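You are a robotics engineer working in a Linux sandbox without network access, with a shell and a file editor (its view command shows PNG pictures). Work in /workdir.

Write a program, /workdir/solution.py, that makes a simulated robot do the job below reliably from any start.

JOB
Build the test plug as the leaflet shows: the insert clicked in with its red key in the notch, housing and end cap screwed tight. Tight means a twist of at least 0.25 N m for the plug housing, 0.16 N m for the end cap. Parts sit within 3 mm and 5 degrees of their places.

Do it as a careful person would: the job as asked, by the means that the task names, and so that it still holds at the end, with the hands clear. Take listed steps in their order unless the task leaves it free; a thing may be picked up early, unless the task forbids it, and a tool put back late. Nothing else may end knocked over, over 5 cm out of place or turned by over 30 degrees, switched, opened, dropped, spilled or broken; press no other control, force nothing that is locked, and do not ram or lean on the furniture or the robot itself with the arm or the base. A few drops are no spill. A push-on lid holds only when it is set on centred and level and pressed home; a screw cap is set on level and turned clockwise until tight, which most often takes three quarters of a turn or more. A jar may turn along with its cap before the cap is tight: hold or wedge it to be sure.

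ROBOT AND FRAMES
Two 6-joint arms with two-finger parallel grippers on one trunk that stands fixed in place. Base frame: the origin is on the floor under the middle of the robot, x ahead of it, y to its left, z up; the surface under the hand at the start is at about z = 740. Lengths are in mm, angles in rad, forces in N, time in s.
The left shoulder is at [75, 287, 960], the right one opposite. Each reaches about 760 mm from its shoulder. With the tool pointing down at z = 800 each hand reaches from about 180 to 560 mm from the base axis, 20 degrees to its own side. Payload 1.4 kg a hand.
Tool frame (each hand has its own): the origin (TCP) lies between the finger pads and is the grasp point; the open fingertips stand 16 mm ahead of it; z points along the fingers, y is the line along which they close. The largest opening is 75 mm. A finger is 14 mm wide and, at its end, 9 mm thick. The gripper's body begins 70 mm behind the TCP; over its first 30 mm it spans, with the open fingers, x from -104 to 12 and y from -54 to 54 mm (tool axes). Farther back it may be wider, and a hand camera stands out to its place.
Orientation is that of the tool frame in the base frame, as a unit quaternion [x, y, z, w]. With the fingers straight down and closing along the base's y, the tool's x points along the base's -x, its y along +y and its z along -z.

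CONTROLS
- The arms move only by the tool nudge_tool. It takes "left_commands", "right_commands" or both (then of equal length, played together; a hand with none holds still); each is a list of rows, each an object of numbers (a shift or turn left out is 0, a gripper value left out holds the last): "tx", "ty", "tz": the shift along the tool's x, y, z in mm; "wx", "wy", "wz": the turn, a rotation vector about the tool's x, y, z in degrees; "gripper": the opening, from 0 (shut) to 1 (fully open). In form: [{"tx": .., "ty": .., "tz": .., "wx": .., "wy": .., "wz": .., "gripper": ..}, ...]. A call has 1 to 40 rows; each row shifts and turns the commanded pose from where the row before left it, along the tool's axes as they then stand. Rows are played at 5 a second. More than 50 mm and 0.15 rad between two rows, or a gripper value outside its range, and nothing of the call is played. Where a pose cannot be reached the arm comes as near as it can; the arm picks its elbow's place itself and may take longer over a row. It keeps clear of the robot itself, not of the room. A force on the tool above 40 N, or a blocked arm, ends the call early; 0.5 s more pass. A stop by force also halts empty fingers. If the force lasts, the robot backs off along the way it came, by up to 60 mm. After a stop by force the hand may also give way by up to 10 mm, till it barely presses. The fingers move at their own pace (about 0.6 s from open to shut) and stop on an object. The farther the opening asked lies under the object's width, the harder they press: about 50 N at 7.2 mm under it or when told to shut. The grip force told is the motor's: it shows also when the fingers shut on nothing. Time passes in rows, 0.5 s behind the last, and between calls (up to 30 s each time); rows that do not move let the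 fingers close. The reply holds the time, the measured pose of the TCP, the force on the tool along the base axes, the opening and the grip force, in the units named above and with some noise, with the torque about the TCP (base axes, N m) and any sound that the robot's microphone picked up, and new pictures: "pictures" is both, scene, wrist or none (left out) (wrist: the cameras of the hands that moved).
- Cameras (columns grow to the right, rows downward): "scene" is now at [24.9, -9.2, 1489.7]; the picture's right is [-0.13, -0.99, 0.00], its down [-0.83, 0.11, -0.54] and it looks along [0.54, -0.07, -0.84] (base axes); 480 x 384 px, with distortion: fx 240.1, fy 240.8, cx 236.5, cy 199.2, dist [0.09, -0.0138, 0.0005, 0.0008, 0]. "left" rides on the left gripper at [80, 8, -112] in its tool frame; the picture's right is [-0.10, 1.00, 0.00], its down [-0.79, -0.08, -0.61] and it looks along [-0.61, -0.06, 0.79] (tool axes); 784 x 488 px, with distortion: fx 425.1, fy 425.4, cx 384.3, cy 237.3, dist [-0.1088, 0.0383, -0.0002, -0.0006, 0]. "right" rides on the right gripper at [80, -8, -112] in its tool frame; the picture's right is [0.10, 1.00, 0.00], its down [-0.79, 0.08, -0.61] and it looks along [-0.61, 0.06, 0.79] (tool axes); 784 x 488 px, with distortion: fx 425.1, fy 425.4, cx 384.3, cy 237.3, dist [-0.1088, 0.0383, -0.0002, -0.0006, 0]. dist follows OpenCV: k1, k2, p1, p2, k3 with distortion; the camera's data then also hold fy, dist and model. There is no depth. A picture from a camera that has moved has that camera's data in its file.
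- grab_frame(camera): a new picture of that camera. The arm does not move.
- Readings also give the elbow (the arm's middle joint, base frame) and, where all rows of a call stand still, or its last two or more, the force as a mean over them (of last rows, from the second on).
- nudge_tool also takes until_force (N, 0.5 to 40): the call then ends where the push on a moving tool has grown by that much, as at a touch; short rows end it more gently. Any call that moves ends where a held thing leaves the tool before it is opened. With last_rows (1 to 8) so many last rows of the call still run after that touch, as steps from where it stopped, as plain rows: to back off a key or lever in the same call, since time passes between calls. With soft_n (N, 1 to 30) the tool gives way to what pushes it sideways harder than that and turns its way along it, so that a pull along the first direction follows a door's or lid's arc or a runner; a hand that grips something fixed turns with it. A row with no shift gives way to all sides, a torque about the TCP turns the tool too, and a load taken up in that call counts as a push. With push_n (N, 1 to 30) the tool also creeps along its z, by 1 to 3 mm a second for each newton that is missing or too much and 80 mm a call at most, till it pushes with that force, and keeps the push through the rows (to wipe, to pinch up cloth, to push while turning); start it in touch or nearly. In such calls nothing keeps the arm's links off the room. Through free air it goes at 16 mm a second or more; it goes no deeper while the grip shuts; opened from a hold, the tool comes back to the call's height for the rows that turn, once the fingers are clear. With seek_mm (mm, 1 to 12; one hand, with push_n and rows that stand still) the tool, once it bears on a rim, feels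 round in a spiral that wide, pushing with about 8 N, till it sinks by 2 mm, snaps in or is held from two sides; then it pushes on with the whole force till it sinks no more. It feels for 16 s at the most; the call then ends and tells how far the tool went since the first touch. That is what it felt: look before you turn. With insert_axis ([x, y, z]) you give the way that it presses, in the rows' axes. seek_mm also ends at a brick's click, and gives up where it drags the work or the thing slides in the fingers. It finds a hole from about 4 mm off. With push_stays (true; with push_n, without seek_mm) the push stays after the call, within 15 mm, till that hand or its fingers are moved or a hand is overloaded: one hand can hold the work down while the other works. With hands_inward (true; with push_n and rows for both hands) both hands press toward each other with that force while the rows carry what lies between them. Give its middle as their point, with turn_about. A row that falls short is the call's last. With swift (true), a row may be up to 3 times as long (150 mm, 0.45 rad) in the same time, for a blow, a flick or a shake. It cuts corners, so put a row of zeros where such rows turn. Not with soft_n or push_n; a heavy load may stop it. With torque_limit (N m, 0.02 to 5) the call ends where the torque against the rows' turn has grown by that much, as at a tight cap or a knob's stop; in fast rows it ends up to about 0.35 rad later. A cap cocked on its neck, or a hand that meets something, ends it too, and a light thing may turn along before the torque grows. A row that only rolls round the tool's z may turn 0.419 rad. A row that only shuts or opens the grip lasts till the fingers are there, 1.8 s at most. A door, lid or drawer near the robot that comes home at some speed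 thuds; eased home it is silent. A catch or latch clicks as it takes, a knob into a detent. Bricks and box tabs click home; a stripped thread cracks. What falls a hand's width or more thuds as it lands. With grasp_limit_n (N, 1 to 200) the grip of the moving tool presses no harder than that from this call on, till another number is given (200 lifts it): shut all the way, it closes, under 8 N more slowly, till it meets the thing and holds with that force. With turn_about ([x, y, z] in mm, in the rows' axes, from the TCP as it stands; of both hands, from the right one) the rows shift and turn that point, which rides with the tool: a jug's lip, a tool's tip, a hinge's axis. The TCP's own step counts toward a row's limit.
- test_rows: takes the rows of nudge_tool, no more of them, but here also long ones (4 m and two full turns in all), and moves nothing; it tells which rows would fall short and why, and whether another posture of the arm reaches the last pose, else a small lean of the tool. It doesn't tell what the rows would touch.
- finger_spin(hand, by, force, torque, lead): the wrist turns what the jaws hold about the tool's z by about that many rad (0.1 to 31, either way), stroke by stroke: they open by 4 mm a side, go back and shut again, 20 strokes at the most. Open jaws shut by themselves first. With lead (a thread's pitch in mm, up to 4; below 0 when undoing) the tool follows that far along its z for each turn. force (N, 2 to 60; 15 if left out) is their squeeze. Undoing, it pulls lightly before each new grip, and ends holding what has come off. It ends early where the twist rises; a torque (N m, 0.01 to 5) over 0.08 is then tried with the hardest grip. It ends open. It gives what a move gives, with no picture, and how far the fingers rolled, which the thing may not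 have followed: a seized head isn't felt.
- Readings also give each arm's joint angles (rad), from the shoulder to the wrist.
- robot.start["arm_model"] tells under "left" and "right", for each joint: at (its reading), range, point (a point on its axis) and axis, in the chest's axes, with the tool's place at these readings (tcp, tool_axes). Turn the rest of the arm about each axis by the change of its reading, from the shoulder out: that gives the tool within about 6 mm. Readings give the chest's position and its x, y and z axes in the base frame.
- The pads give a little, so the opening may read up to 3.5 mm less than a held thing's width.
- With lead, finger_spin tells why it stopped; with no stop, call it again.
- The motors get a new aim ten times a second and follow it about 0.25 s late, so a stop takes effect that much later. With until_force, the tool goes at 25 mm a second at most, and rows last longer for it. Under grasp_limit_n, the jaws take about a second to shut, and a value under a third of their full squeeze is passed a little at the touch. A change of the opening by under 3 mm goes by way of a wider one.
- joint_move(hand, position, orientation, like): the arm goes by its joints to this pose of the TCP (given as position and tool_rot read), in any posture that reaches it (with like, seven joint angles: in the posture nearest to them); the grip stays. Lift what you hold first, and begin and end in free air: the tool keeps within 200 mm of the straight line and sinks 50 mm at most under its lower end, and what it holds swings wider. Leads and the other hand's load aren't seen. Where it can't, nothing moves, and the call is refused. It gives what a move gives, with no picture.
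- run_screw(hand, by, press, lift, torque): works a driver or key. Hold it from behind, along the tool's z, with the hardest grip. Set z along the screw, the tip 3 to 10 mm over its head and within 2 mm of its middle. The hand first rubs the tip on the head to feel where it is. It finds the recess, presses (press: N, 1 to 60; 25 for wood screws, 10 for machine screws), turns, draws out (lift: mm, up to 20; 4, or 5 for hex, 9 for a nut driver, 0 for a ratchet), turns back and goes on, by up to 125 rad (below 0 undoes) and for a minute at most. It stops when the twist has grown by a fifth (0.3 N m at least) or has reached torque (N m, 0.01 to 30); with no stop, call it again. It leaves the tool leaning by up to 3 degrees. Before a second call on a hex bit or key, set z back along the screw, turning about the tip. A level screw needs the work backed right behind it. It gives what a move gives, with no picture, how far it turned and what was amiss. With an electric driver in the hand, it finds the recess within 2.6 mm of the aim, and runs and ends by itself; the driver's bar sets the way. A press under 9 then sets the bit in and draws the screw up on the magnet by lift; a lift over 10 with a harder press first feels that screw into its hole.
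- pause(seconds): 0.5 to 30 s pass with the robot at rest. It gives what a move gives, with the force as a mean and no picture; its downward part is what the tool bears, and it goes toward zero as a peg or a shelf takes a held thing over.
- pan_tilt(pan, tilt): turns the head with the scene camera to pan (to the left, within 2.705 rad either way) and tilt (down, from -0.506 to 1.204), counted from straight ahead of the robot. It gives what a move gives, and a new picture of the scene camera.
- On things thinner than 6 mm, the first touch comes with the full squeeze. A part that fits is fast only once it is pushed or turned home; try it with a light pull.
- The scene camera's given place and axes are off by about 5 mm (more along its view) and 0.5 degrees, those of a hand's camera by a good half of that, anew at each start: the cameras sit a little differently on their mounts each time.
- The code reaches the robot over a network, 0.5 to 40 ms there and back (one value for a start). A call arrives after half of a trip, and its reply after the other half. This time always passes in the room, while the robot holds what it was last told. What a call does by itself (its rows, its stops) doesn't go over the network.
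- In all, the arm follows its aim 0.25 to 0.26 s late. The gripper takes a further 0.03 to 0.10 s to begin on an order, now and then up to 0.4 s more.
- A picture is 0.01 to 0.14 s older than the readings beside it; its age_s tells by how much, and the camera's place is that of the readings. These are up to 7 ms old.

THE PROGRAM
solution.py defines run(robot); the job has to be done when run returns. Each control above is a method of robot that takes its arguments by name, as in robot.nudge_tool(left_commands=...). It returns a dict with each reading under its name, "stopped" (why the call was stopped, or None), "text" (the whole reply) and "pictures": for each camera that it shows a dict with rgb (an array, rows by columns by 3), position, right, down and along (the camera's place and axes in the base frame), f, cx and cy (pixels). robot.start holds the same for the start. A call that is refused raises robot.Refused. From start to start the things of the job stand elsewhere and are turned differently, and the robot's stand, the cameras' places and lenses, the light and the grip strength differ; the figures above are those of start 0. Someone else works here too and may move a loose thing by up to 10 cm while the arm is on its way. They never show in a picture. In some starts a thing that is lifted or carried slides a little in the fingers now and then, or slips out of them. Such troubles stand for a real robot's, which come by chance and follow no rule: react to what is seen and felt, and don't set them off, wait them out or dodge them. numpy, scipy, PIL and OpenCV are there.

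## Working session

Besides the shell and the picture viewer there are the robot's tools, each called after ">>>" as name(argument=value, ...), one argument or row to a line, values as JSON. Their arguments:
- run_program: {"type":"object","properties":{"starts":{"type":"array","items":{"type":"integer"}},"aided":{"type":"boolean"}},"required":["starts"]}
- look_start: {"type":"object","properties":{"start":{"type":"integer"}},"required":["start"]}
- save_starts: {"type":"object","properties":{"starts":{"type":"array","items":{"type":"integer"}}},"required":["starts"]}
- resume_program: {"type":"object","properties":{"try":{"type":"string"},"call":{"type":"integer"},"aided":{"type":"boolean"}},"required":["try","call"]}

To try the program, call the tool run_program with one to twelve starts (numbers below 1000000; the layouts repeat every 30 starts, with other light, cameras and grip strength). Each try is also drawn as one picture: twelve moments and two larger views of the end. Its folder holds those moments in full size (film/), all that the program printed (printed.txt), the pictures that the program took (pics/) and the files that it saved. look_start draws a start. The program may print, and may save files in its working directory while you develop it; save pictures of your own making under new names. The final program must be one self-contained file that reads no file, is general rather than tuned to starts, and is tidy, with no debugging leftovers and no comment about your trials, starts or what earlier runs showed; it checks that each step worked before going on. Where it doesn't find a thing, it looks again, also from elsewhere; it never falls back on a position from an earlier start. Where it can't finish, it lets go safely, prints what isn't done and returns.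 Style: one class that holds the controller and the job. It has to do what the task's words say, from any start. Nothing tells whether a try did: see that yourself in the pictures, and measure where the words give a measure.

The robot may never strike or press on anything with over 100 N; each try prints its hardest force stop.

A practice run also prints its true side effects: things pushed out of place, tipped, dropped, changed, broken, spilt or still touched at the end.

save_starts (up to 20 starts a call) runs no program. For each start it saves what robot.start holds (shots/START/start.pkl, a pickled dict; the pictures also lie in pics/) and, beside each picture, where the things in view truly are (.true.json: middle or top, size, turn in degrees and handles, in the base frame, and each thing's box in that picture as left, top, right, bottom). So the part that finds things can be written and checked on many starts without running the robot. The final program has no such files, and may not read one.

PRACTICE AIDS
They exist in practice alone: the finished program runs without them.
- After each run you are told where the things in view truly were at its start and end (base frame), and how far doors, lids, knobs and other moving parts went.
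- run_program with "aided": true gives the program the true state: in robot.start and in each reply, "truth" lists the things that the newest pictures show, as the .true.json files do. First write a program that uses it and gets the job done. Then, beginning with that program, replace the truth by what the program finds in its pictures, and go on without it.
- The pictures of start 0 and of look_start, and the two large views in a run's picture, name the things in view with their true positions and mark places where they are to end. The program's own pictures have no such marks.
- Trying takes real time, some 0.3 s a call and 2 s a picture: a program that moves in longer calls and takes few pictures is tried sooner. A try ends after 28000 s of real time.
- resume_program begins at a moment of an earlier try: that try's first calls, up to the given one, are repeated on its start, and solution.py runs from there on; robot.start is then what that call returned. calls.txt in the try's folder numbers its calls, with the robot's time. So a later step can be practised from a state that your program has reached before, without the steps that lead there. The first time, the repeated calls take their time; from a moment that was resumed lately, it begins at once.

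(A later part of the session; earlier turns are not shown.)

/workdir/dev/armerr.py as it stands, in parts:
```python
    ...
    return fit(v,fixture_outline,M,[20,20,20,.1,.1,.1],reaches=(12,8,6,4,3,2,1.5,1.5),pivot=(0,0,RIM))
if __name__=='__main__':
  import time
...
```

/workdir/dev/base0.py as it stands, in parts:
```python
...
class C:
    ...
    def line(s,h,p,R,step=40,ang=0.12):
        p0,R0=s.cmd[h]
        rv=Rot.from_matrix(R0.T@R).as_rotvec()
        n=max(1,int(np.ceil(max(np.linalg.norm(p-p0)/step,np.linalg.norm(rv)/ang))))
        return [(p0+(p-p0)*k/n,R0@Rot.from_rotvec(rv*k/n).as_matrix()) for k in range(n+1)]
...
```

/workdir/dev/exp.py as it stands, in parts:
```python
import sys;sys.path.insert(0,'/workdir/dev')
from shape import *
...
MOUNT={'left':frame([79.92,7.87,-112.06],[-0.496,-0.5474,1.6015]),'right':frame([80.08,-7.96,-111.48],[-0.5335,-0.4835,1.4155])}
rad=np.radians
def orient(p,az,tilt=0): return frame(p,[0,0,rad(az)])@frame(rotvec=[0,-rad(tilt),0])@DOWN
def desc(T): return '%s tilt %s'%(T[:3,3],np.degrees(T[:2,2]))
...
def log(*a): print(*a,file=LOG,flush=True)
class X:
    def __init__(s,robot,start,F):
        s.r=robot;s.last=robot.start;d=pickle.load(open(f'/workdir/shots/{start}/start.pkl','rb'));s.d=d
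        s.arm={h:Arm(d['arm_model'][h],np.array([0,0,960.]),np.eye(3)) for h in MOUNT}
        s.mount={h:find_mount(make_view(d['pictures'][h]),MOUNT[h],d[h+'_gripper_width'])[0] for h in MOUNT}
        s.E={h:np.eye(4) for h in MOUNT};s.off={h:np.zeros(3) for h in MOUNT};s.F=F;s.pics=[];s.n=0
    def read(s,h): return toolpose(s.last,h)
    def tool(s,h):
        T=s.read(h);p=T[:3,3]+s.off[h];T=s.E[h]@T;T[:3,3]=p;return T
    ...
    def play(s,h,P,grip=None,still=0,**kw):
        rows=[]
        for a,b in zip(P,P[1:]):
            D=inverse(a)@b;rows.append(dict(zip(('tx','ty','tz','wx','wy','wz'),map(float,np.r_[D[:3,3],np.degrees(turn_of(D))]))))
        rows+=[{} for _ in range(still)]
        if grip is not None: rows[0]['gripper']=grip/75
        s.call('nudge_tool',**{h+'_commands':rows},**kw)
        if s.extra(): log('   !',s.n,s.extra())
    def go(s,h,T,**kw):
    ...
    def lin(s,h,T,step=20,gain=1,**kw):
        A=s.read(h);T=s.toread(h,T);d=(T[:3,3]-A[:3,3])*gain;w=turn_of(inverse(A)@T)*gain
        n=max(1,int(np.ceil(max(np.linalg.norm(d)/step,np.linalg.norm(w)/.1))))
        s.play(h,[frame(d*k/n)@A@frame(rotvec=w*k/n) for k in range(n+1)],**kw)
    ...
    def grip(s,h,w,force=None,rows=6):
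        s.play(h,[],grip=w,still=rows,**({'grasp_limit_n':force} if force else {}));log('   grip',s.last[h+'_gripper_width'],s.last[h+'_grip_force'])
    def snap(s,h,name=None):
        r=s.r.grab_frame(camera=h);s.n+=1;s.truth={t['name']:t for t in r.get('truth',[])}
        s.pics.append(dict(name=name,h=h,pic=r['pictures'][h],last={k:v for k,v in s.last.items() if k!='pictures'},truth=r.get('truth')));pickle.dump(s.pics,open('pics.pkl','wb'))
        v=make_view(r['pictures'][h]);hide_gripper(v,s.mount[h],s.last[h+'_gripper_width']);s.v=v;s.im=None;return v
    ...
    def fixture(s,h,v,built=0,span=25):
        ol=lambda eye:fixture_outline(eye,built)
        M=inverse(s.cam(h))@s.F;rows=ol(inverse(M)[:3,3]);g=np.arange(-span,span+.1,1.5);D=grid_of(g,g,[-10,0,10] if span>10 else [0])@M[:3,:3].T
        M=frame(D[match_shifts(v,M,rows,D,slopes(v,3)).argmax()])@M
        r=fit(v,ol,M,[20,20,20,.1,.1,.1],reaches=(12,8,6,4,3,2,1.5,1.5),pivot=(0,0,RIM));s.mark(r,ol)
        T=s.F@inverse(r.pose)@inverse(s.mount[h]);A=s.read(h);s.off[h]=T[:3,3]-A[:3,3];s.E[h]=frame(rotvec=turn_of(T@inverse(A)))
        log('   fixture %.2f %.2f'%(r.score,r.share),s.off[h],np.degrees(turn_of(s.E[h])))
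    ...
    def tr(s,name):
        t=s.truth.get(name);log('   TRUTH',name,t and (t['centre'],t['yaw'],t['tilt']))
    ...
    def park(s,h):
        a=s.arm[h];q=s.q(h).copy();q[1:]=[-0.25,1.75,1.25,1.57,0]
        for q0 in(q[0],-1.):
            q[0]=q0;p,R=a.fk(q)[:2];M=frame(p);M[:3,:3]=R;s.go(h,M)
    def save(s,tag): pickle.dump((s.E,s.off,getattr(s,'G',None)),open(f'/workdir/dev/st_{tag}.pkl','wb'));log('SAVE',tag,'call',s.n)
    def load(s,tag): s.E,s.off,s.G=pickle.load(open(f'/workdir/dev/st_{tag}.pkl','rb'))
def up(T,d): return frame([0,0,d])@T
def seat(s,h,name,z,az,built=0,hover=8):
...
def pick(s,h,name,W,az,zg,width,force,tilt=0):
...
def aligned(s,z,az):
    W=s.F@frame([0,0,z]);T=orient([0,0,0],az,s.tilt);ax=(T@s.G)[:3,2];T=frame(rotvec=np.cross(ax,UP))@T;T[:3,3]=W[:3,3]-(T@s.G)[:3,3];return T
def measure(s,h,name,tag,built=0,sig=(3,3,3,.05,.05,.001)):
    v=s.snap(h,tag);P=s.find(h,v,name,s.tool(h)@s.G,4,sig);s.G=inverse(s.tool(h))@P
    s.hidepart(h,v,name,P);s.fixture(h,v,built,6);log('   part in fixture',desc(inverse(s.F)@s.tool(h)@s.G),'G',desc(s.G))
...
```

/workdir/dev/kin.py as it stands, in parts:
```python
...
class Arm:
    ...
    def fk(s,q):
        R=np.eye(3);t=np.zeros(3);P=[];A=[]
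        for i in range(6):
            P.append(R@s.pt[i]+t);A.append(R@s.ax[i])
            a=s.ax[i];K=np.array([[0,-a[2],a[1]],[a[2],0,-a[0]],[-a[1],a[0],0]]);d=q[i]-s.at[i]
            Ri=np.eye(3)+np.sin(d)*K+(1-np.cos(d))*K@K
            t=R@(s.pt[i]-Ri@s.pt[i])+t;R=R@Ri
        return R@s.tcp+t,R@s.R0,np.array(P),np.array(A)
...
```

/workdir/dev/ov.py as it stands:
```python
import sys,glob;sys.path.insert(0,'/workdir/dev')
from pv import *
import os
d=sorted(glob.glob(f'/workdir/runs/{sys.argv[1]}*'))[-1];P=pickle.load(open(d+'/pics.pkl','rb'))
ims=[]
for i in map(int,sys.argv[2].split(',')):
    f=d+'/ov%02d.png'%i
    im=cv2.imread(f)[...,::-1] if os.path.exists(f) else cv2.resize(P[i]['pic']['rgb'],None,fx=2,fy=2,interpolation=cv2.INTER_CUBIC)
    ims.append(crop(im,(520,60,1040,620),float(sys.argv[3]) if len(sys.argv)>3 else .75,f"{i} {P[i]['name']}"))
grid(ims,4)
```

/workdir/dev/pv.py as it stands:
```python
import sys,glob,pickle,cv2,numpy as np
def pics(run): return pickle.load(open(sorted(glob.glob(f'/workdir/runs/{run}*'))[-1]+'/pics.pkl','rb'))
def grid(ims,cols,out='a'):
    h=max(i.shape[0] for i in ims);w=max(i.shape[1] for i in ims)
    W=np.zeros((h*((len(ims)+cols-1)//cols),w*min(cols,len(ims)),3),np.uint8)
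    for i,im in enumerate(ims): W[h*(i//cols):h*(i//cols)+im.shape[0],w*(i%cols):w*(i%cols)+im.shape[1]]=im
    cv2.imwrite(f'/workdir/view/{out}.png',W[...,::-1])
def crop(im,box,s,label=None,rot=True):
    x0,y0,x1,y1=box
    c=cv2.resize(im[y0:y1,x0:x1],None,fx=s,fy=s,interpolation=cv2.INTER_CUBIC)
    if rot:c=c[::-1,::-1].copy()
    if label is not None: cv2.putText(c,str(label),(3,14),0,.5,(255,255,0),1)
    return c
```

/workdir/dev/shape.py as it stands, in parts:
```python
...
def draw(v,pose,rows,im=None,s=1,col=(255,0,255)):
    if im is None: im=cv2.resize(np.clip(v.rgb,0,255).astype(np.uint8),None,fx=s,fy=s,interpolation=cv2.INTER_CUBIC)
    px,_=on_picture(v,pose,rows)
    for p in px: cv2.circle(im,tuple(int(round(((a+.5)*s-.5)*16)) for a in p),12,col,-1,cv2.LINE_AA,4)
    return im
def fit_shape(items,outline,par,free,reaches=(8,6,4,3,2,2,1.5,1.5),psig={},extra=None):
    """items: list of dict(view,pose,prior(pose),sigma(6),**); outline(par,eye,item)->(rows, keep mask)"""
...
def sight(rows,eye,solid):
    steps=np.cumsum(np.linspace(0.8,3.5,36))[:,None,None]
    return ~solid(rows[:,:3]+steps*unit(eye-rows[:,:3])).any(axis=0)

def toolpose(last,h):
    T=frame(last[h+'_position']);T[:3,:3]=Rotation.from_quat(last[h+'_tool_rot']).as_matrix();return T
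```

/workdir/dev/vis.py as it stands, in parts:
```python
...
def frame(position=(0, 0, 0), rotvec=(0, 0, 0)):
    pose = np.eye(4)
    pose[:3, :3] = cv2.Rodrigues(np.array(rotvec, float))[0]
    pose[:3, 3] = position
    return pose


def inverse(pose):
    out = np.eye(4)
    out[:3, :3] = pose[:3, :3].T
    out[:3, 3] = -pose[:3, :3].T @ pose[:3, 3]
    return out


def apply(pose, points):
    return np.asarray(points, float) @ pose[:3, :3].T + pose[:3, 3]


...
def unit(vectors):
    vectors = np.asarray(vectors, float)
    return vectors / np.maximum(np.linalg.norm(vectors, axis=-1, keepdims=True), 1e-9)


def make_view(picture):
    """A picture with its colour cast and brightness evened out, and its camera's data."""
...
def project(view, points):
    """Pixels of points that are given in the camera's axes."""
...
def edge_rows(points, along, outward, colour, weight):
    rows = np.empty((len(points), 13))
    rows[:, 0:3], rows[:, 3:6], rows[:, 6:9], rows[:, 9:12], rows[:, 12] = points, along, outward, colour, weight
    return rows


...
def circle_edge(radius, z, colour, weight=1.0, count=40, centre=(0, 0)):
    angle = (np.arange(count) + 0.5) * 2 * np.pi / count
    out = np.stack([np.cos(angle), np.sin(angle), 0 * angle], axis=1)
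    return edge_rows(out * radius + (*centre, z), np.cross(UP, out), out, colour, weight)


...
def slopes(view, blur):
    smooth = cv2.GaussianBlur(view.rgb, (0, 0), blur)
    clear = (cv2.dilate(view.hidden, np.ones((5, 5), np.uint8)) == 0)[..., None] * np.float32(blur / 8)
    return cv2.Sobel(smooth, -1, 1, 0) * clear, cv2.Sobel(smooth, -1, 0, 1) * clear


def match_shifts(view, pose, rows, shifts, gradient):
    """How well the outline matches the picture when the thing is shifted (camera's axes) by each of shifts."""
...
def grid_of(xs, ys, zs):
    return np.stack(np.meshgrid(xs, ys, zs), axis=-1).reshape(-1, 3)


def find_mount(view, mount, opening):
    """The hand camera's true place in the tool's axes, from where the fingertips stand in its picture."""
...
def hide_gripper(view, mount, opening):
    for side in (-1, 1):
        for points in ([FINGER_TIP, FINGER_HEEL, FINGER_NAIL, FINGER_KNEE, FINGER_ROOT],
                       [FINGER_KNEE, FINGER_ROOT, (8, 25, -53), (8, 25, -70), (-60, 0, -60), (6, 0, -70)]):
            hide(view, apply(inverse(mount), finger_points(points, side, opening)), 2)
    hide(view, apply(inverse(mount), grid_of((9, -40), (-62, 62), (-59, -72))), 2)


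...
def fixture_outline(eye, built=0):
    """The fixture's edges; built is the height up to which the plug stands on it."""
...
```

View /workdir/view/a.png

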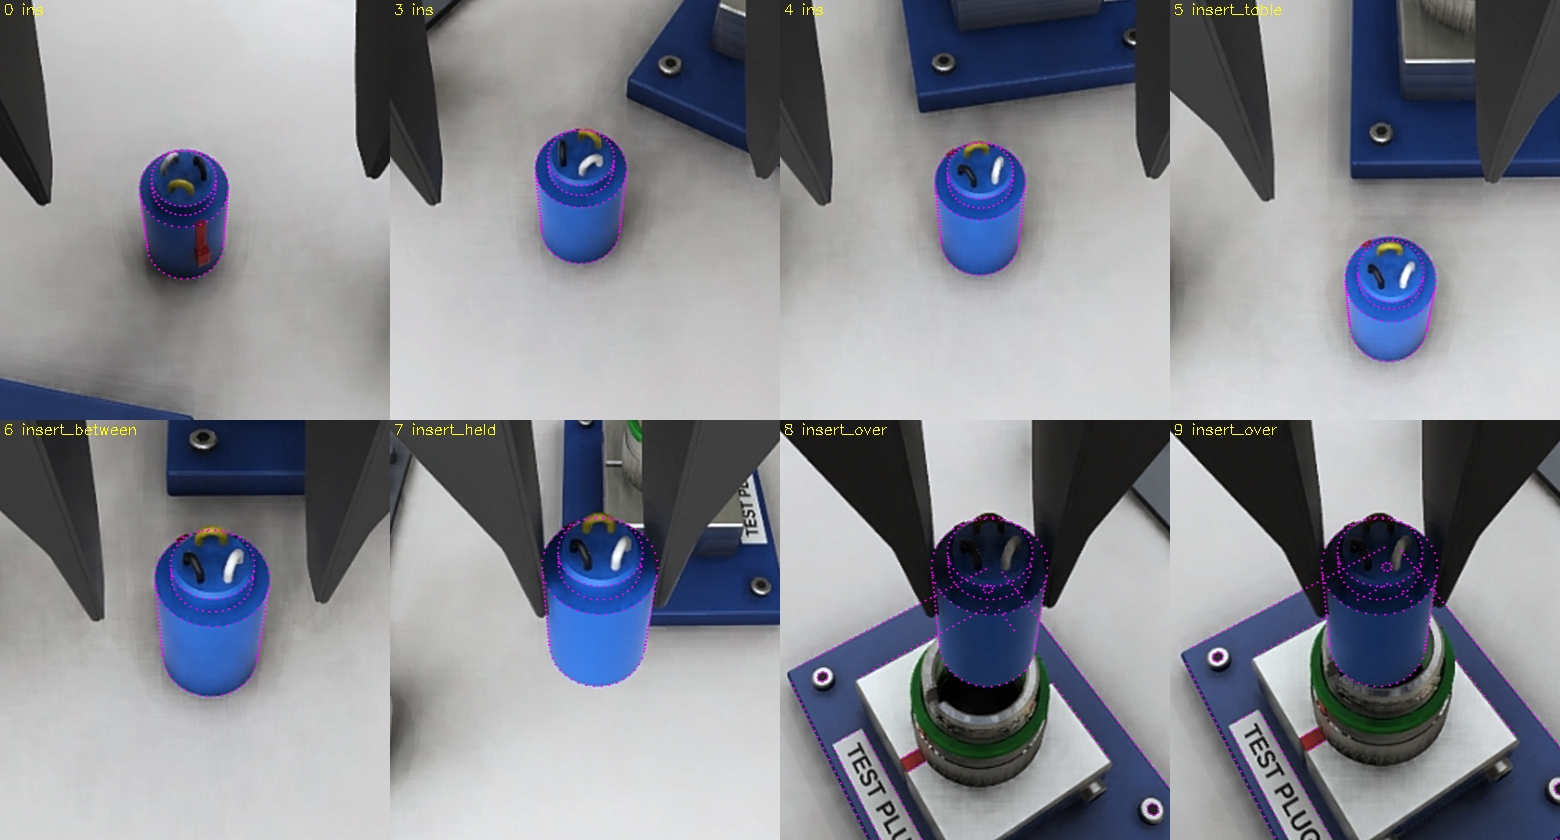

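```bash
cd /workdir; cat > dev/ringcal.py <<'EOF'
import sys;sys.path.insert(0,'/workdir/dev')
from exp import *
from pv import *
d=pickle.load(open('/workdir/shots/1/start.pkl','rb'))
mount={h:find_mount(make_view(d['pictures'][h]),MOUNT[h],d[h+'_gripper_width'])[0] for h in MOUNT}
F=frame([318.2,-35.5,743.3],[0,0,rad(135)])
def fixpose(p,built=0):
    h=p['h'];v=make_view(p['pic']);hide_gripper(v,mount[h],p['last'][h+'_gripper_width'])
    ol=lambda eye:fixture_outline(eye,built)
    M=inverse(toolpose(p['last'],h)@mount[h])@F;rows=ol(inverse(M)[:3,3]);g=np.arange(-25,25.1,1.5);D=grid_of(g,g,[-10,0,10])@M[:3,:3].T
    M=frame(D[match_shifts(v,M,rows,D,slopes(v,3)).argmax()])@M
    r=fit(v,ol,M,[20,20,20,.1,.1,.1],reaches=(12,8,6,4,3,2,1.5,1.5),pivot=(0,0,RIM));return v,r
if __name__=='__main__':
  items=[]
  for p in pics('011')[:6]:
    v,r=fixpose(p);print(r.score,inverse(r.pose)[:3,3]);items.append(dict(view=v,pose=r.pose,prior=r.pose,sigma=[1e-3]*3+[1e-5]*3))
  def ol(par,eye,it):
    m=circle_edge(par['R'],par['z'],GREEN,1,80,(par['x'],par['y']));ac=unit(np.cross(m[:,3:6],eye-m[:,:3]))
    rows=np.vstack([edge_rows(m[:,:3]+s*par['r']*ac,m[:,3:6],s*ac,GREEN,1.) for s in(-1,1)])
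    return rows,sight(rows,eye,fixture_solid)
  par=fit_shape(items,ol,dict(R=19,r=2,x=0,y=0,z=60.7),['R','r','x','y','z'],reaches=(4,3,2,2,1.5,1.5))
  ims=[]
  for it in items:
    print(it['score'],it['rms']);im=draw(it['view'],it['pose'],it['rows'],None,4);c=(project(it['view'],apply(it['pose'],[0,0,62]))*4).astype(int);ims.append(crop(im,(c[0]-260,c[1]-240,c[0]+260,c[1]+240),1))
  grid(ims,3)
EOF
python3 dev/ringcal.py
```

```text
0.7992381609338371 [ 88.29  50.43 241.55]
0.8035688030669735 [ 85.44 -38.56 213.23]
0.7636851970193465 [  0.13  94.03 220.28]
0.7754554733286407 [-81.79  46.48 214.83]
0.8079875961414618 [  4.06  80.71 329.27]
0.8368420925843941 [ 84.23  -7.61 272.55]
{'R': '19.13±0.02', 'r': '2.13±0.02', 'x': '0.38±0.02', 'y': '0.63±0.02', 'z': '60.30±0.07'}
0.88 0.5297881028449727
0.8297872340425532 0.46946114641340014
0.9591836734693877 0.4094818842362442
0.8817204301075269 0.4429968748401829
0.6776859504132231 0.4746625509473974
0.875 0.40063683388103327
```

View /workdir/view/a.png

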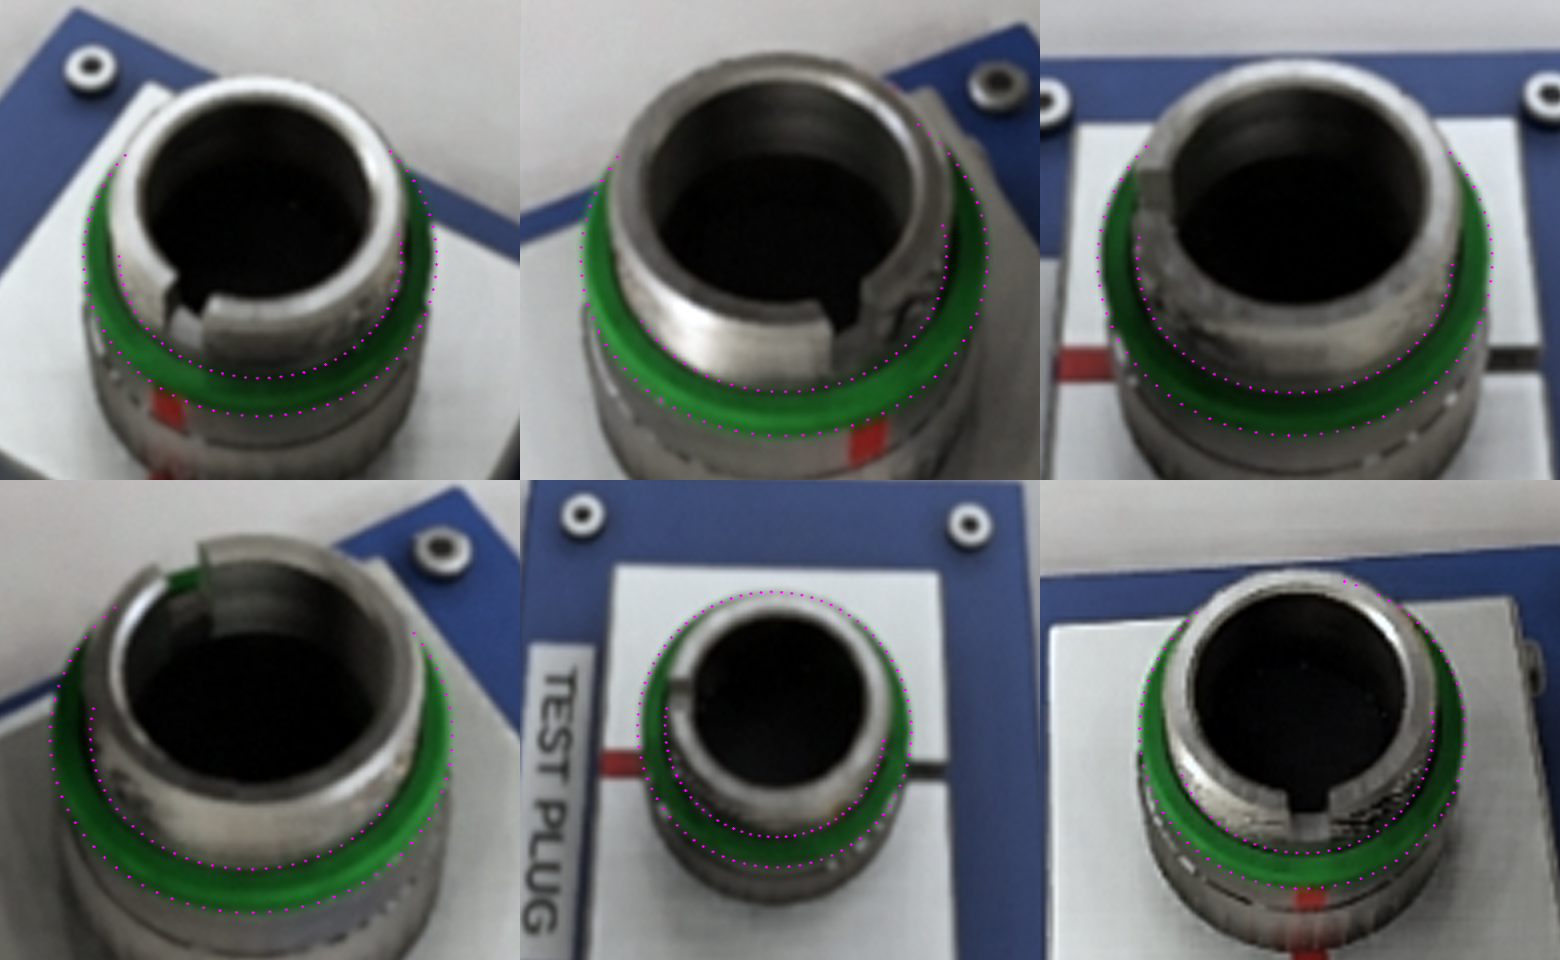

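```bash
cd /workdir; cat >> dev/exp.py <<'EOF'
def servo(s,h,name,z,az,built,hover=3,tol=.5,n=6):
    for i in range(n):
        T=aligned(s,z,az);e=T[:3,3]+hover*UP-s.tool(h)[:3,3]
        if i and np.hypot(*e[:2])<tol:break
        T2=up(T,hover if abs(e[2])>2.5 else hover-e[2]);s.lin(h,T2,step=5)
        measure(s,h,name,name+'_servo',built)
    return T
def inF(s,h,tag=''): log(tag,'n',s.n,'part',desc(inverse(s.F)@s.tool(h)@s.G),'F',s.last[h+'_ft_force'],'M',s.last[h+'_moment'],'w',s.last[h+'_gripper_width'])
def rel(s,h,d,n=1,still=0,**kw):
    R=s.read(h);d=s.E[h][:3,:3].T@np.array(d,float);s.play(h,[frame(d*k/n)@R for k in range(n+1)],still=still,**kw)
EOF
cat > solution.py <<'EOF'
exec(open('/workdir/dev/exp.py').read())
def run(robot):
    s=X(robot,1,frame([318.2,-35.5,743.3],[0,0,rad(135)]));s.load('ins_look');s.tilt=0;h='left';s.n=108
    W=frame([429,23,740])
    pick(s,h,'insert',W,55,44.5,50,200);s.tr('contact insert')
    T=seat(s,h,'insert',RIM,55-122,FLANGE+4);s.tr('contact insert')
    T=servo(s,h,'insert',RIM,55-122,FLANGE+4);s.tr('contact insert')
    s.save('ins_over')
    for i in range(10):
        rel(s,h,[0,0,-4],2);inF(s,h);
        if i%2: s.snap(h,'down');s.tr('contact insert')
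        if s.last[h+'_ft_force'][2]>15:break
    s.snap(h,'end');s.tr('contact insert')
    s.save('ins_in')
EOF
```

```text
(no output)
```

>>> resume_program(
  try="011_start1",
  call=108,
  aided=true,
)

```text
start 1: the program ran to its end; ended at 147 s after 44 calls; force stops 0; side effects: plug insert is still touched; picture: runs/013_start1/film.png
truly, at the start (base frame, mm): sealing ring middle [422.0, -170.0, 757.0], turned -137.0 degrees; spacer sleeve middle [245.0, -207.0, 751.0], turned -64.0 degrees; contact insert middle [398.0, 104.0, 765.0], turned -14.0 degrees; plug housing middle [493.0, -42.0, 776.0], turned -113.0 degrees; end cap middle [337.0, -300.0, 755.0], turned -128.0 degrees; leaflet middle [500.0, -370.0, 873.0], turned -138.0 degrees; peg board middle [422.0, -170.0, 747.0], turned -137.0 degrees
truly, at the end (base frame, mm): sealing ring middle [318.0, -35.0, 804.0], turned -110.0 degrees; spacer sleeve middle [245.0, -207.0, 751.0], turned -64.0 degrees; contact insert middle [317.0, -34.0, 817.0], turned -135.0 degrees; plug housing middle [493.0, -42.0, 776.0], turned -113.0 degrees; end cap middle [337.0, -300.0, 755.0], turned -128.0 degrees; peg board middle [422.0, -170.0, 747.0], turned -137.0 degrees; leaflet middle [500.0, -370.0, 873.0], turned -138.0 degrees; terminal block middle [216.0, -721.0, 753.0], turned -140.0 degrees; bench bin middle [247.0, -757.0, 782.0], turned -135.0 degrees; terminal block middle [279.0, -793.0, 753.0], turned -130.0 degrees
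```

```bash
cd /workdir; grep -v -e '  find' -e '  fixture' $(ls -d runs/* | tail -1)/out.txt; python3 dev/ov.py 013 2,4,-6,-5,-4,-3,-2,-1
```

```text
   settle 1 [-0.    0.06 -0.92]
   settle 0 [0.5  0.06 0.88]
   grip 24.2 55.9
   G [ 2.53 -0.86 43.76] tilt [0.22 0.  ]
   G [ 2.45 -0.18 43.77] tilt [0.28 0.28]
   TRUTH contact insert ([428.0, 24.0, 857.0], -13.0, 0)
   part in fixture [ 4.25 -2.22 79.57] tilt [-0.45  0.64] G [ 2.76 -0.11 43.26] tilt [0.28 0.22]
   part in fixture [ 0.5   0.13 80.76] tilt [0.03 0.18] G [ 2.66 -0.13 43.57] tilt [0.15 0.24]
   TRUTH contact insert ([318.0, -34.0, 848.0], -135.0, 0)
   part in fixture [-0.23  0.57 73.19] tilt [0.04 0.14] G [ 2.61 -0.08 43.63] tilt [0.17 0.17]
   part in fixture [-0.5   2.25 73.95] tilt [ 0.11 -0.43] G [ 2.69 -0.13 43.46] tilt [0.2  0.25]
   part in fixture [-1.95  2.11 74.45] tilt [ 0.29 -0.27] G [ 2.68 -0.12 43.48] tilt [0.21 0.21]
   part in fixture [ 1.23  0.95 72.01] tilt [-0.22 -0.37] G [ 2.56 -0.21 43.61] tilt [0.26 0.33]
   part in fixture [-0.39 -0.82 75.49] tilt [0.01 0.34] G [ 2.69 -0.08 43.42] tilt [0.24 0.15]
   part in fixture [ 0.07 -0.99 75.19] tilt [-0.    0.26] G [ 2.69 -0.09 43.4 ] tilt [0.25 0.17]
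   TRUTH contact insert ([319.0, -34.0, 842.0], -135.0, 1)
SAVE ins_over call 136
 n 137 part [-0.   -1.62 73.29] tilt [0.   0.26] F [0.6, 0.3, 1.2] M [0.01, 0.01, 0.02] w 24.2
 n 138 part [-0.6  -1.8  72.58] tilt [0.22 0.31] F [-5.1, 3.6, -0.4] M [0.04, -0.04, 0.01] w 24.2
   TRUTH contact insert ([318.0, -33.0, 840.0], -135.0, 0)
 n 140 part [-1.23 -0.92 71.77] tilt [0.41 0.  ] F [4.4, -7.4, 4.3] M [0.1, 0.04, 0.05] w 24.2
 n 141 part [-0.99 -0.53 64.88] tilt [ 0.19 -0.05] F [0.2, -0.1, 0.6] M [0.05, 0.02, 0.05] w 24.2
   TRUTH contact insert ([318.0, -34.0, 832.0], -135.0, 1)
 n 143 part [-0.57 -0.25 60.08] tilt [ 0.19 -0.05] F [0.3, -1.0, -0.1] M [0.04, 0.06, 0.04] w 24.2
 n 144 part [-0.99 -0.39 56.08] tilt [ 0.19 -0.05] F [-1.0, 1.0, 1.4] M [0.1, 0.03, 0.01] w 24.2
   TRUTH contact insert ([318.0, -34.0, 824.0], -135.0, 1)
 n 146 part [-0.99  0.03 52.58] tilt [ 0.19 -0.05] F [-0.7, 0.2, 1.9] M [0.09, 0.06, -0.01] w 24.2
 n 147 part [-1.06 -0.18 50.68] tilt [ 0.19 -0.05] F [0.6, -0.9, 1.8] M [0.02, 0.04, -0.04] w 24.2
   TRUTH contact insert ([318.0, -34.0, 818.0], -135.0, 1)
   ! 149 ['heard: snap']
 n 149 part [-1.31  0.03 49.27] tilt [ 0.32 -0.14] F [-0.1, -1.7, 3.8] M [0.18, -0.16, -0.02] w 24.2
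 n 150 part [-1.3  -0.01 49.07] tilt [0.41 0.  ] F [1.1, -2.8, 5.7] M [0.04, -0.14, -0.01] w 24.2
   TRUTH contact insert ([317.0, -34.0, 817.0], -135.0, 0)
   TRUTH contact insert ([317.0, -34.0, 817.0], -135.0, 0)
SAVE ins_in call 152
```

View /workdir/view/a.png

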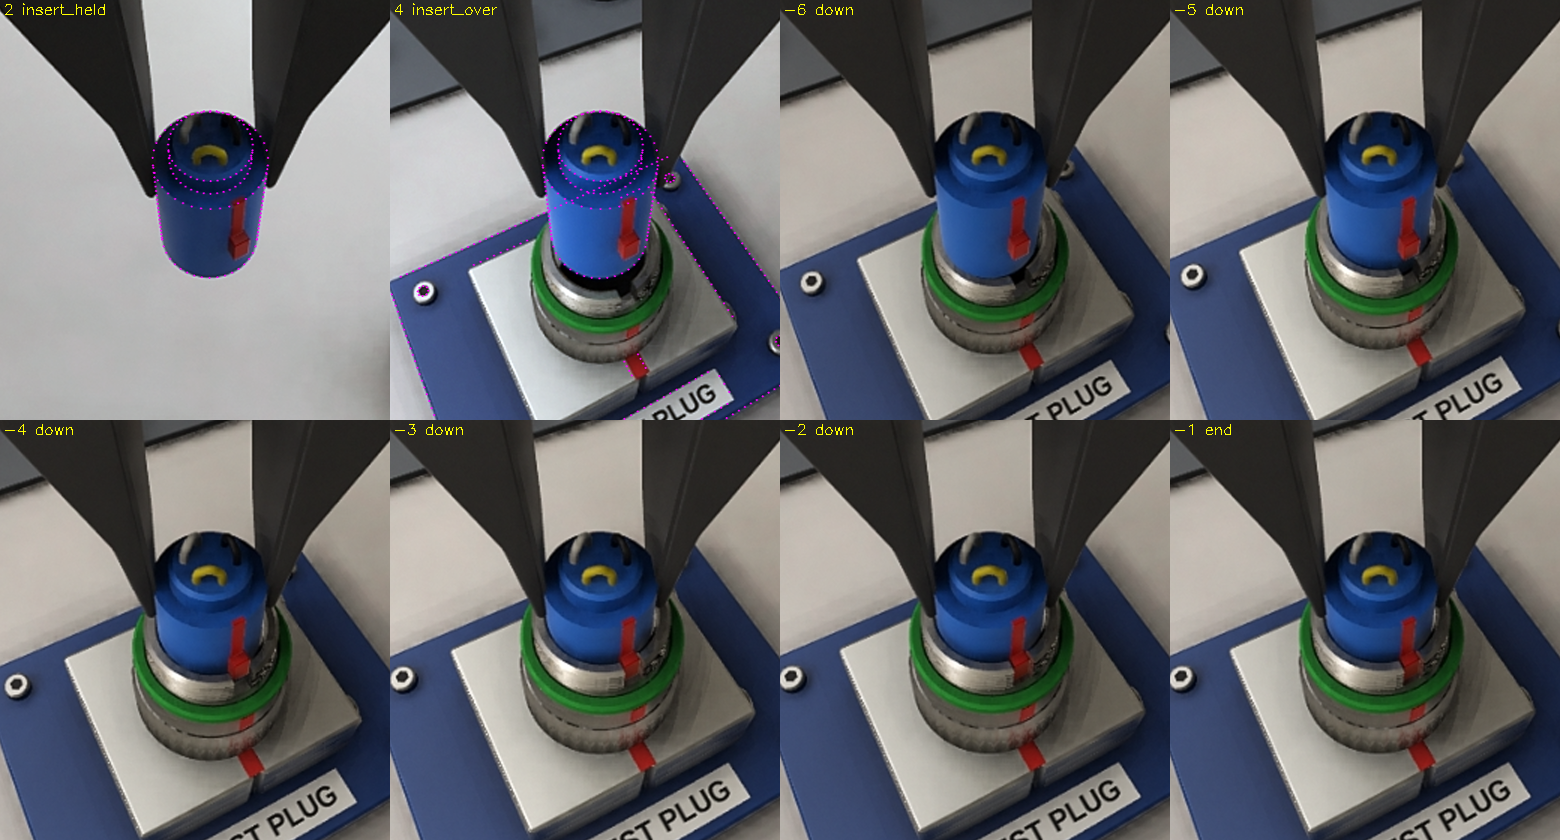

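```bash
cd /workdir
cat > dev/plant2.py <<'EOF'
import sys,glob;sys.path.insert(0,'/workdir/dev')
from exp import *
D=pickle.load(open(sorted(glob.glob('/workdir/runs/*/D.pkl'))[-1],'rb'))
d=pickle.load(open('/workdir/shots/1/start.pkl','rb'));a=Arm(d['arm_model']['right'],np.array([0,0,960.]),np.eye(3))
q0=D[0]['q'];p0,R0=a.fk(q0)[:2];print(q0,p0,D[0]['read'][:3,3])
def ik(p,R):
    q=q0.copy()
    for _ in range(8):
        pp,RR,P,A=a.fk(q);e=np.r_[p-pp,Rotation.from_matrix(R@RR.T).as_rotvec()];q=q+np.linalg.solve(np.vstack([np.cross(A,pp-P).T,A.T]),e)
    return q-q0
r0=D[0]['read'];v0=D[0]['vis']
im=np.full((1200,1400,3),255,np.uint8)
for i,d in enumerate(D):
    c=ik(p0+d['cmd'],R0);r=ik(p0+d['read'][:3,3]-r0[:3,3],d['read'][:3,:3]@r0[:3,:3].T@R0)
    v=None if d['vis'] is None else ik(p0+d['vis'][:3,3]-v0[:3,3],d['vis'][:3,:3]@v0[:3,:3].T@R0)
    for j in range(6):
        x=10+i*int(1380/len(D));Y=lambda v:int(100+200*j-v*2500)
        if i==0:
            for g in range(-3,4): cv2.line(im,(0,Y(g*.01)),(1400,Y(g*.01)),(220,220,220) if g else (150,150,150),1)
        cv2.circle(im,(x,Y(c[j])),2,(0,0,0),-1);cv2.circle(im,(x,Y(r[j])),3,(255,0,0),-1)
        if v is not None: cv2.circle(im,(x,Y(v[j])),4,(0,0,255),1)
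cv2.imwrite('/workdir/view/a.png',im)
EOF
python3 dev/plant2.py
```

```text
[0.74 0.37 1.78 0.81 1.63 1.03] [318.86 -26.98 880.06] [318.7 -26.9 879.5]
```

View /workdir/view/a.png

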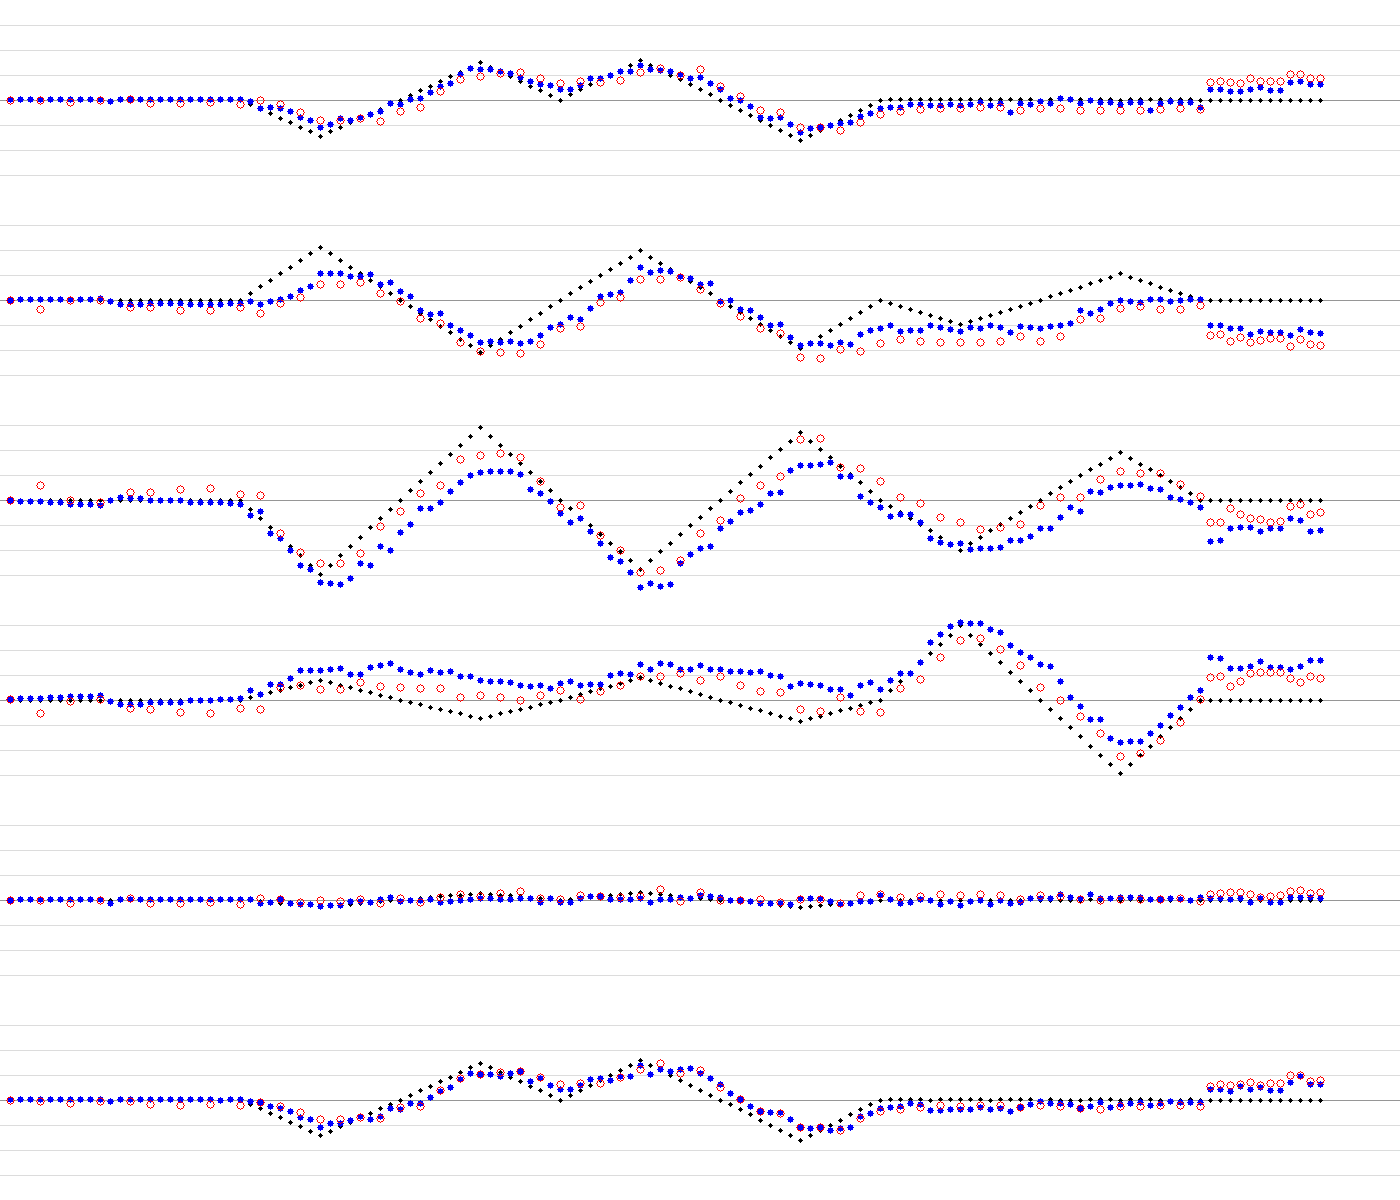

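```bash
cd /workdir; cat >> dev/exp.py <<'EOF'
def servo(s,h,name,z,az,built,hover=3,tol=.8,n=6):
    for i in range(n):
        T=aligned(s,z,az);e=T[:3,3]+hover*UP-s.tool(h)[:3,3]
        if i and np.hypot(*e[:2])<tol:break
        T2=up(T,hover if abs(e[2])>2.5 else hover-e[2]);s.lin(h,T2,step=5,gain=.6)
        measure(s,h,name,name+'_servo',built)
    return T
def orbit(s,h,z,azs,built,tag):
    for az in azs:
        s.go(h,orient(s.F[:3,3]+z*UP,az)@frame([10,0,0]));s.fixture(h,s.snap(h,tag),built)
EOF
cat > solution.py <<'EOF'
exec(open('/workdir/dev/exp.py').read())
def run(robot):
    s=X(robot,1,frame([318.2,-35.5,743.3],[0,0,rad(135)]));s.load('ins_in');s.tilt=0;h='left';s.n=152
    s.grip(h,45);s.lin(h,up(s.tool(h),60));s.tr('contact insert')
    orbit(s,h,135,(-70,-130,-10,50),98,'inscal');s.tr('contact insert')
    s.go(h,orient([300,200,980],-20));s.park(h);h='right'
    s.go(h,orient([300,-200,980],20))
    pick(s,h,'sleeve',frame([245,-207,740]),20,26,50,200);s.tr('spacer sleeve')
    T=seat(s,h,'sleeve',98,20,98);s.tr('spacer sleeve')
    T=servo(s,h,'sleeve',98,20,98);s.tr('spacer sleeve')
    s.save('sleeve_over')
    for i in range(6):
        rel(s,h,[0,0,-4],2);inF(s,h);
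    s.snap(h,'down');s.tr('spacer sleeve')
    s.grip(h,45);s.lin(h,up(s.tool(h),60));s.tr('spacer sleeve')
    orbit(s,h,150,(20,-40,80,140),108,'sleevecal');s.tr('spacer sleeve')
    s.save('sleeve_done')
EOF
```

```text
(no output)
```

>>> resume_program(
  try="013_start1",
  call=152,
  aided=true,
)

```text
start 1: the program crashed; ended at 151 s after 2 calls; force stops 0; side effects: none; picture: runs/014_start1/film.png
truly, at the start (base frame, mm): sealing ring middle [422.0, -170.0, 757.0], turned -137.0 degrees; spacer sleeve middle [245.0, -207.0, 751.0], turned -64.0 degrees; contact insert middle [398.0, 104.0, 765.0], turned -14.0 degrees; plug housing middle [493.0, -42.0, 776.0], turned -113.0 degrees; end cap middle [337.0, -300.0, 755.0], turned -128.0 degrees; leaflet middle [500.0, -370.0, 873.0], turned -138.0 degrees; peg board middle [422.0, -170.0, 747.0], turned -137.0 degrees
truly, at the end (base frame, mm): sealing ring middle [318.0, -35.0, 804.0], turned -110.0 degrees; spacer sleeve middle [245.0, -207.0, 751.0], turned -64.0 degrees; contact insert middle [317.0, -34.0, 817.0], turned -135.0 degrees; plug housing middle [493.0, -42.0, 776.0], turned -113.0 degrees; end cap middle [337.0, -300.0, 755.0], turned -128.0 degrees; peg board middle [422.0, -170.0, 747.0], turned -137.0 degrees; leaflet middle [500.0, -370.0, 873.0], turned -138.0 degrees; terminal block middle [216.0, -721.0, 753.0], turned -140.0 degrees; bench bin middle [247.0, -757.0, 782.0], turned -135.0 degrees; terminal block middle [279.0, -793.0, 753.0], turned -130.0 degrees
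Traceback (most recent call last):
  File "solution.py", line 4, in run
    s.grip(h,45);s.lin(h,up(s.tool(h),60));s.tr('contact insert')
                                           ~~~~^^^^^^^^^^^^^^^^^^
  File "<string>", line 78, in tr
AttributeError: 'X' object has no attribute 'truth'
```

```bash
cd /workdir; grep -v -e '  fixture' $(ls -d runs/* | tail -1)/out.txt; python3 dev/ov.py 014 0,4,5,6,8,-5,-4,-2
```

```text
   grip 45.4 0.0Traceback (most recent call last):
  File "/workdir/dev/ov.py", line 4, in <module>
    d=sorted(glob.glob(f'/workdir/runs/{sys.argv[1]}*'))[-1];P=pickle.load(open(d+'/pics.pkl','rb'))
                                                                           ~~~~^^^^^^^^^^^^^^^^^^^^
FileNotFoundError: [Errno 2] No such file or directory: '/workdir/runs/014_start1/pics.pkl'
```

View /workdir/view/a.png

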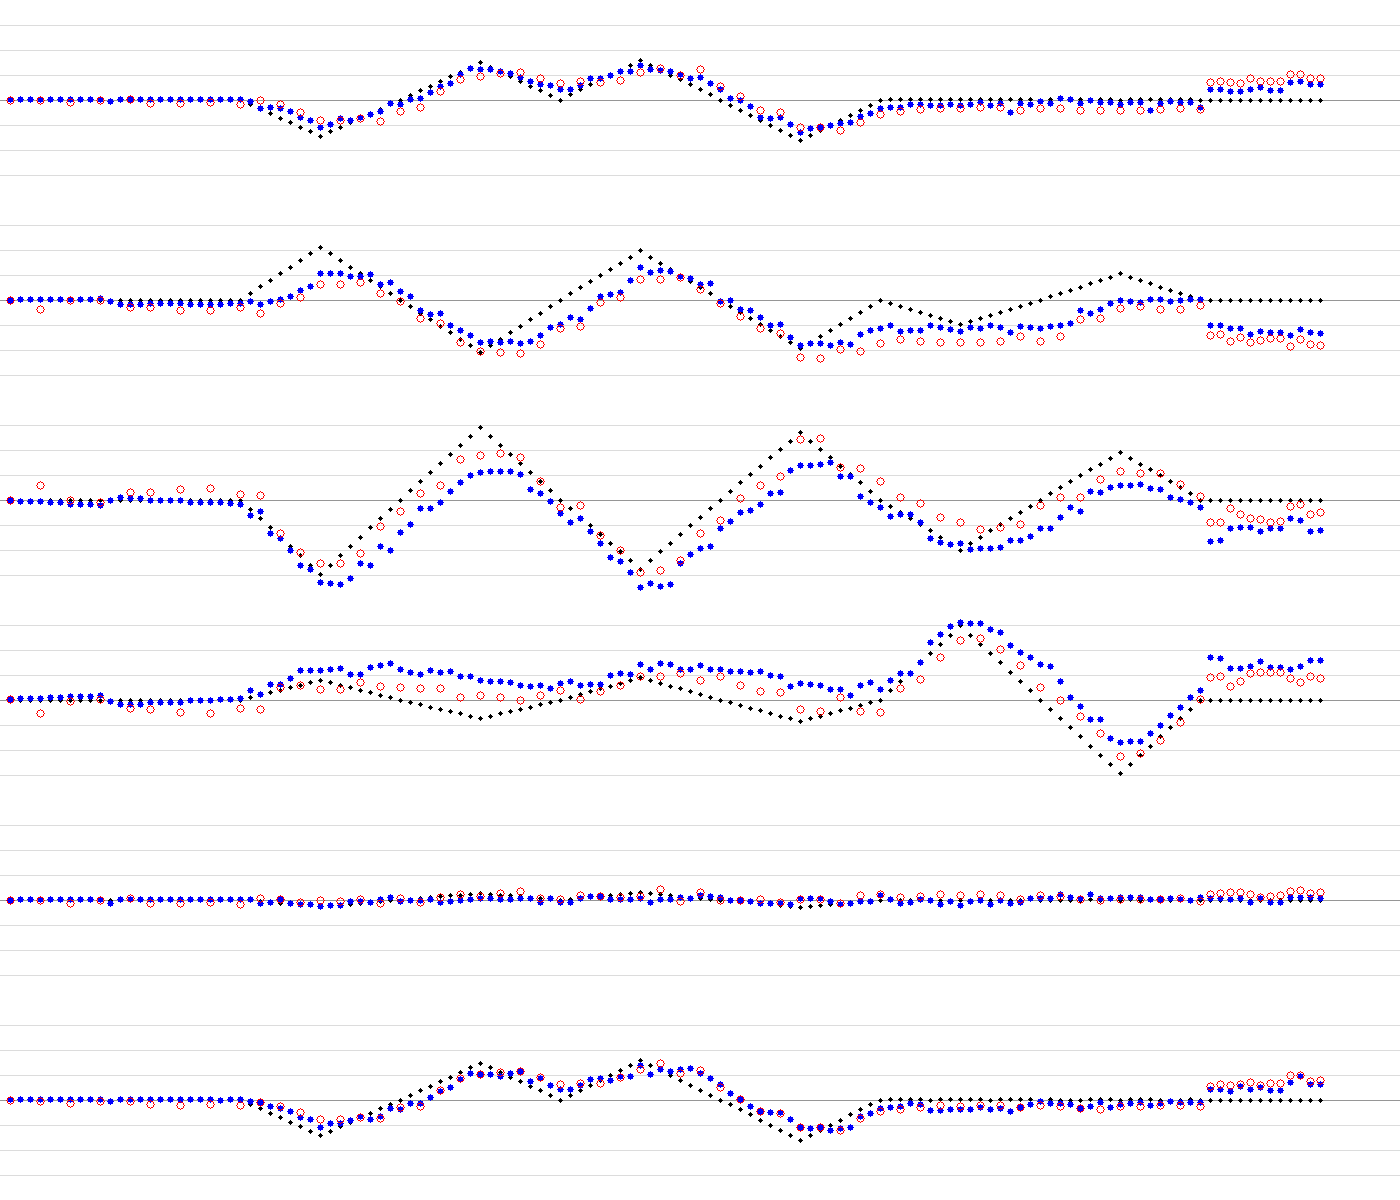

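```bash
cd /workdir; sed -i 's/s.pics=\[\];s.n=0/s.pics=[];s.n=0;s.truth={}/' dev/exp.py; sed -i "s/    s.grip(h,45);s.lin(h,up(s.tool(h),60));s.tr('contact insert')/    rel(s,h,[0,0,12],2);s.grip(h,45);s.lin(h,up(s.tool(h),60))/" solution.py; rm view/a.png
```

```text
(no output)
```

>>> resume_program(
  try="013_start1",
  call=152,
  aided=true,
)

```text
start 1: the program ran to its end; ended at 218 s after 63 calls; force stops 0; side effects: none; picture: runs/015_start1/film.png
truly, at the start (base frame, mm): sealing ring middle [422.0, -170.0, 757.0], turned -137.0 degrees; spacer sleeve middle [245.0, -207.0, 751.0], turned -64.0 degrees; contact insert middle [398.0, 104.0, 765.0], turned -14.0 degrees; plug housing middle [493.0, -42.0, 776.0], turned -113.0 degrees; end cap middle [337.0, -300.0, 755.0], turned -128.0 degrees; leaflet middle [500.0, -370.0, 873.0], turned -138.0 degrees; peg board middle [422.0, -170.0, 747.0], turned -137.0 degrees
truly, at the end (base frame, mm): sealing ring middle [318.0, -35.0, 804.0], turned -110.0 degrees; spacer sleeve middle [318.0, -35.0, 841.0], turned -63.0 degrees; contact insert middle [317.0, -34.0, 817.0], turned -135.0 degrees; plug housing middle [493.0, -42.0, 776.0], turned -113.0 degrees; end cap middle [337.0, -300.0, 755.0], turned -128.0 degrees; peg board middle [422.0, -170.0, 747.0], turned -137.0 degrees; leaflet middle [500.0, -370.0, 873.0], turned -138.0 degrees
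```

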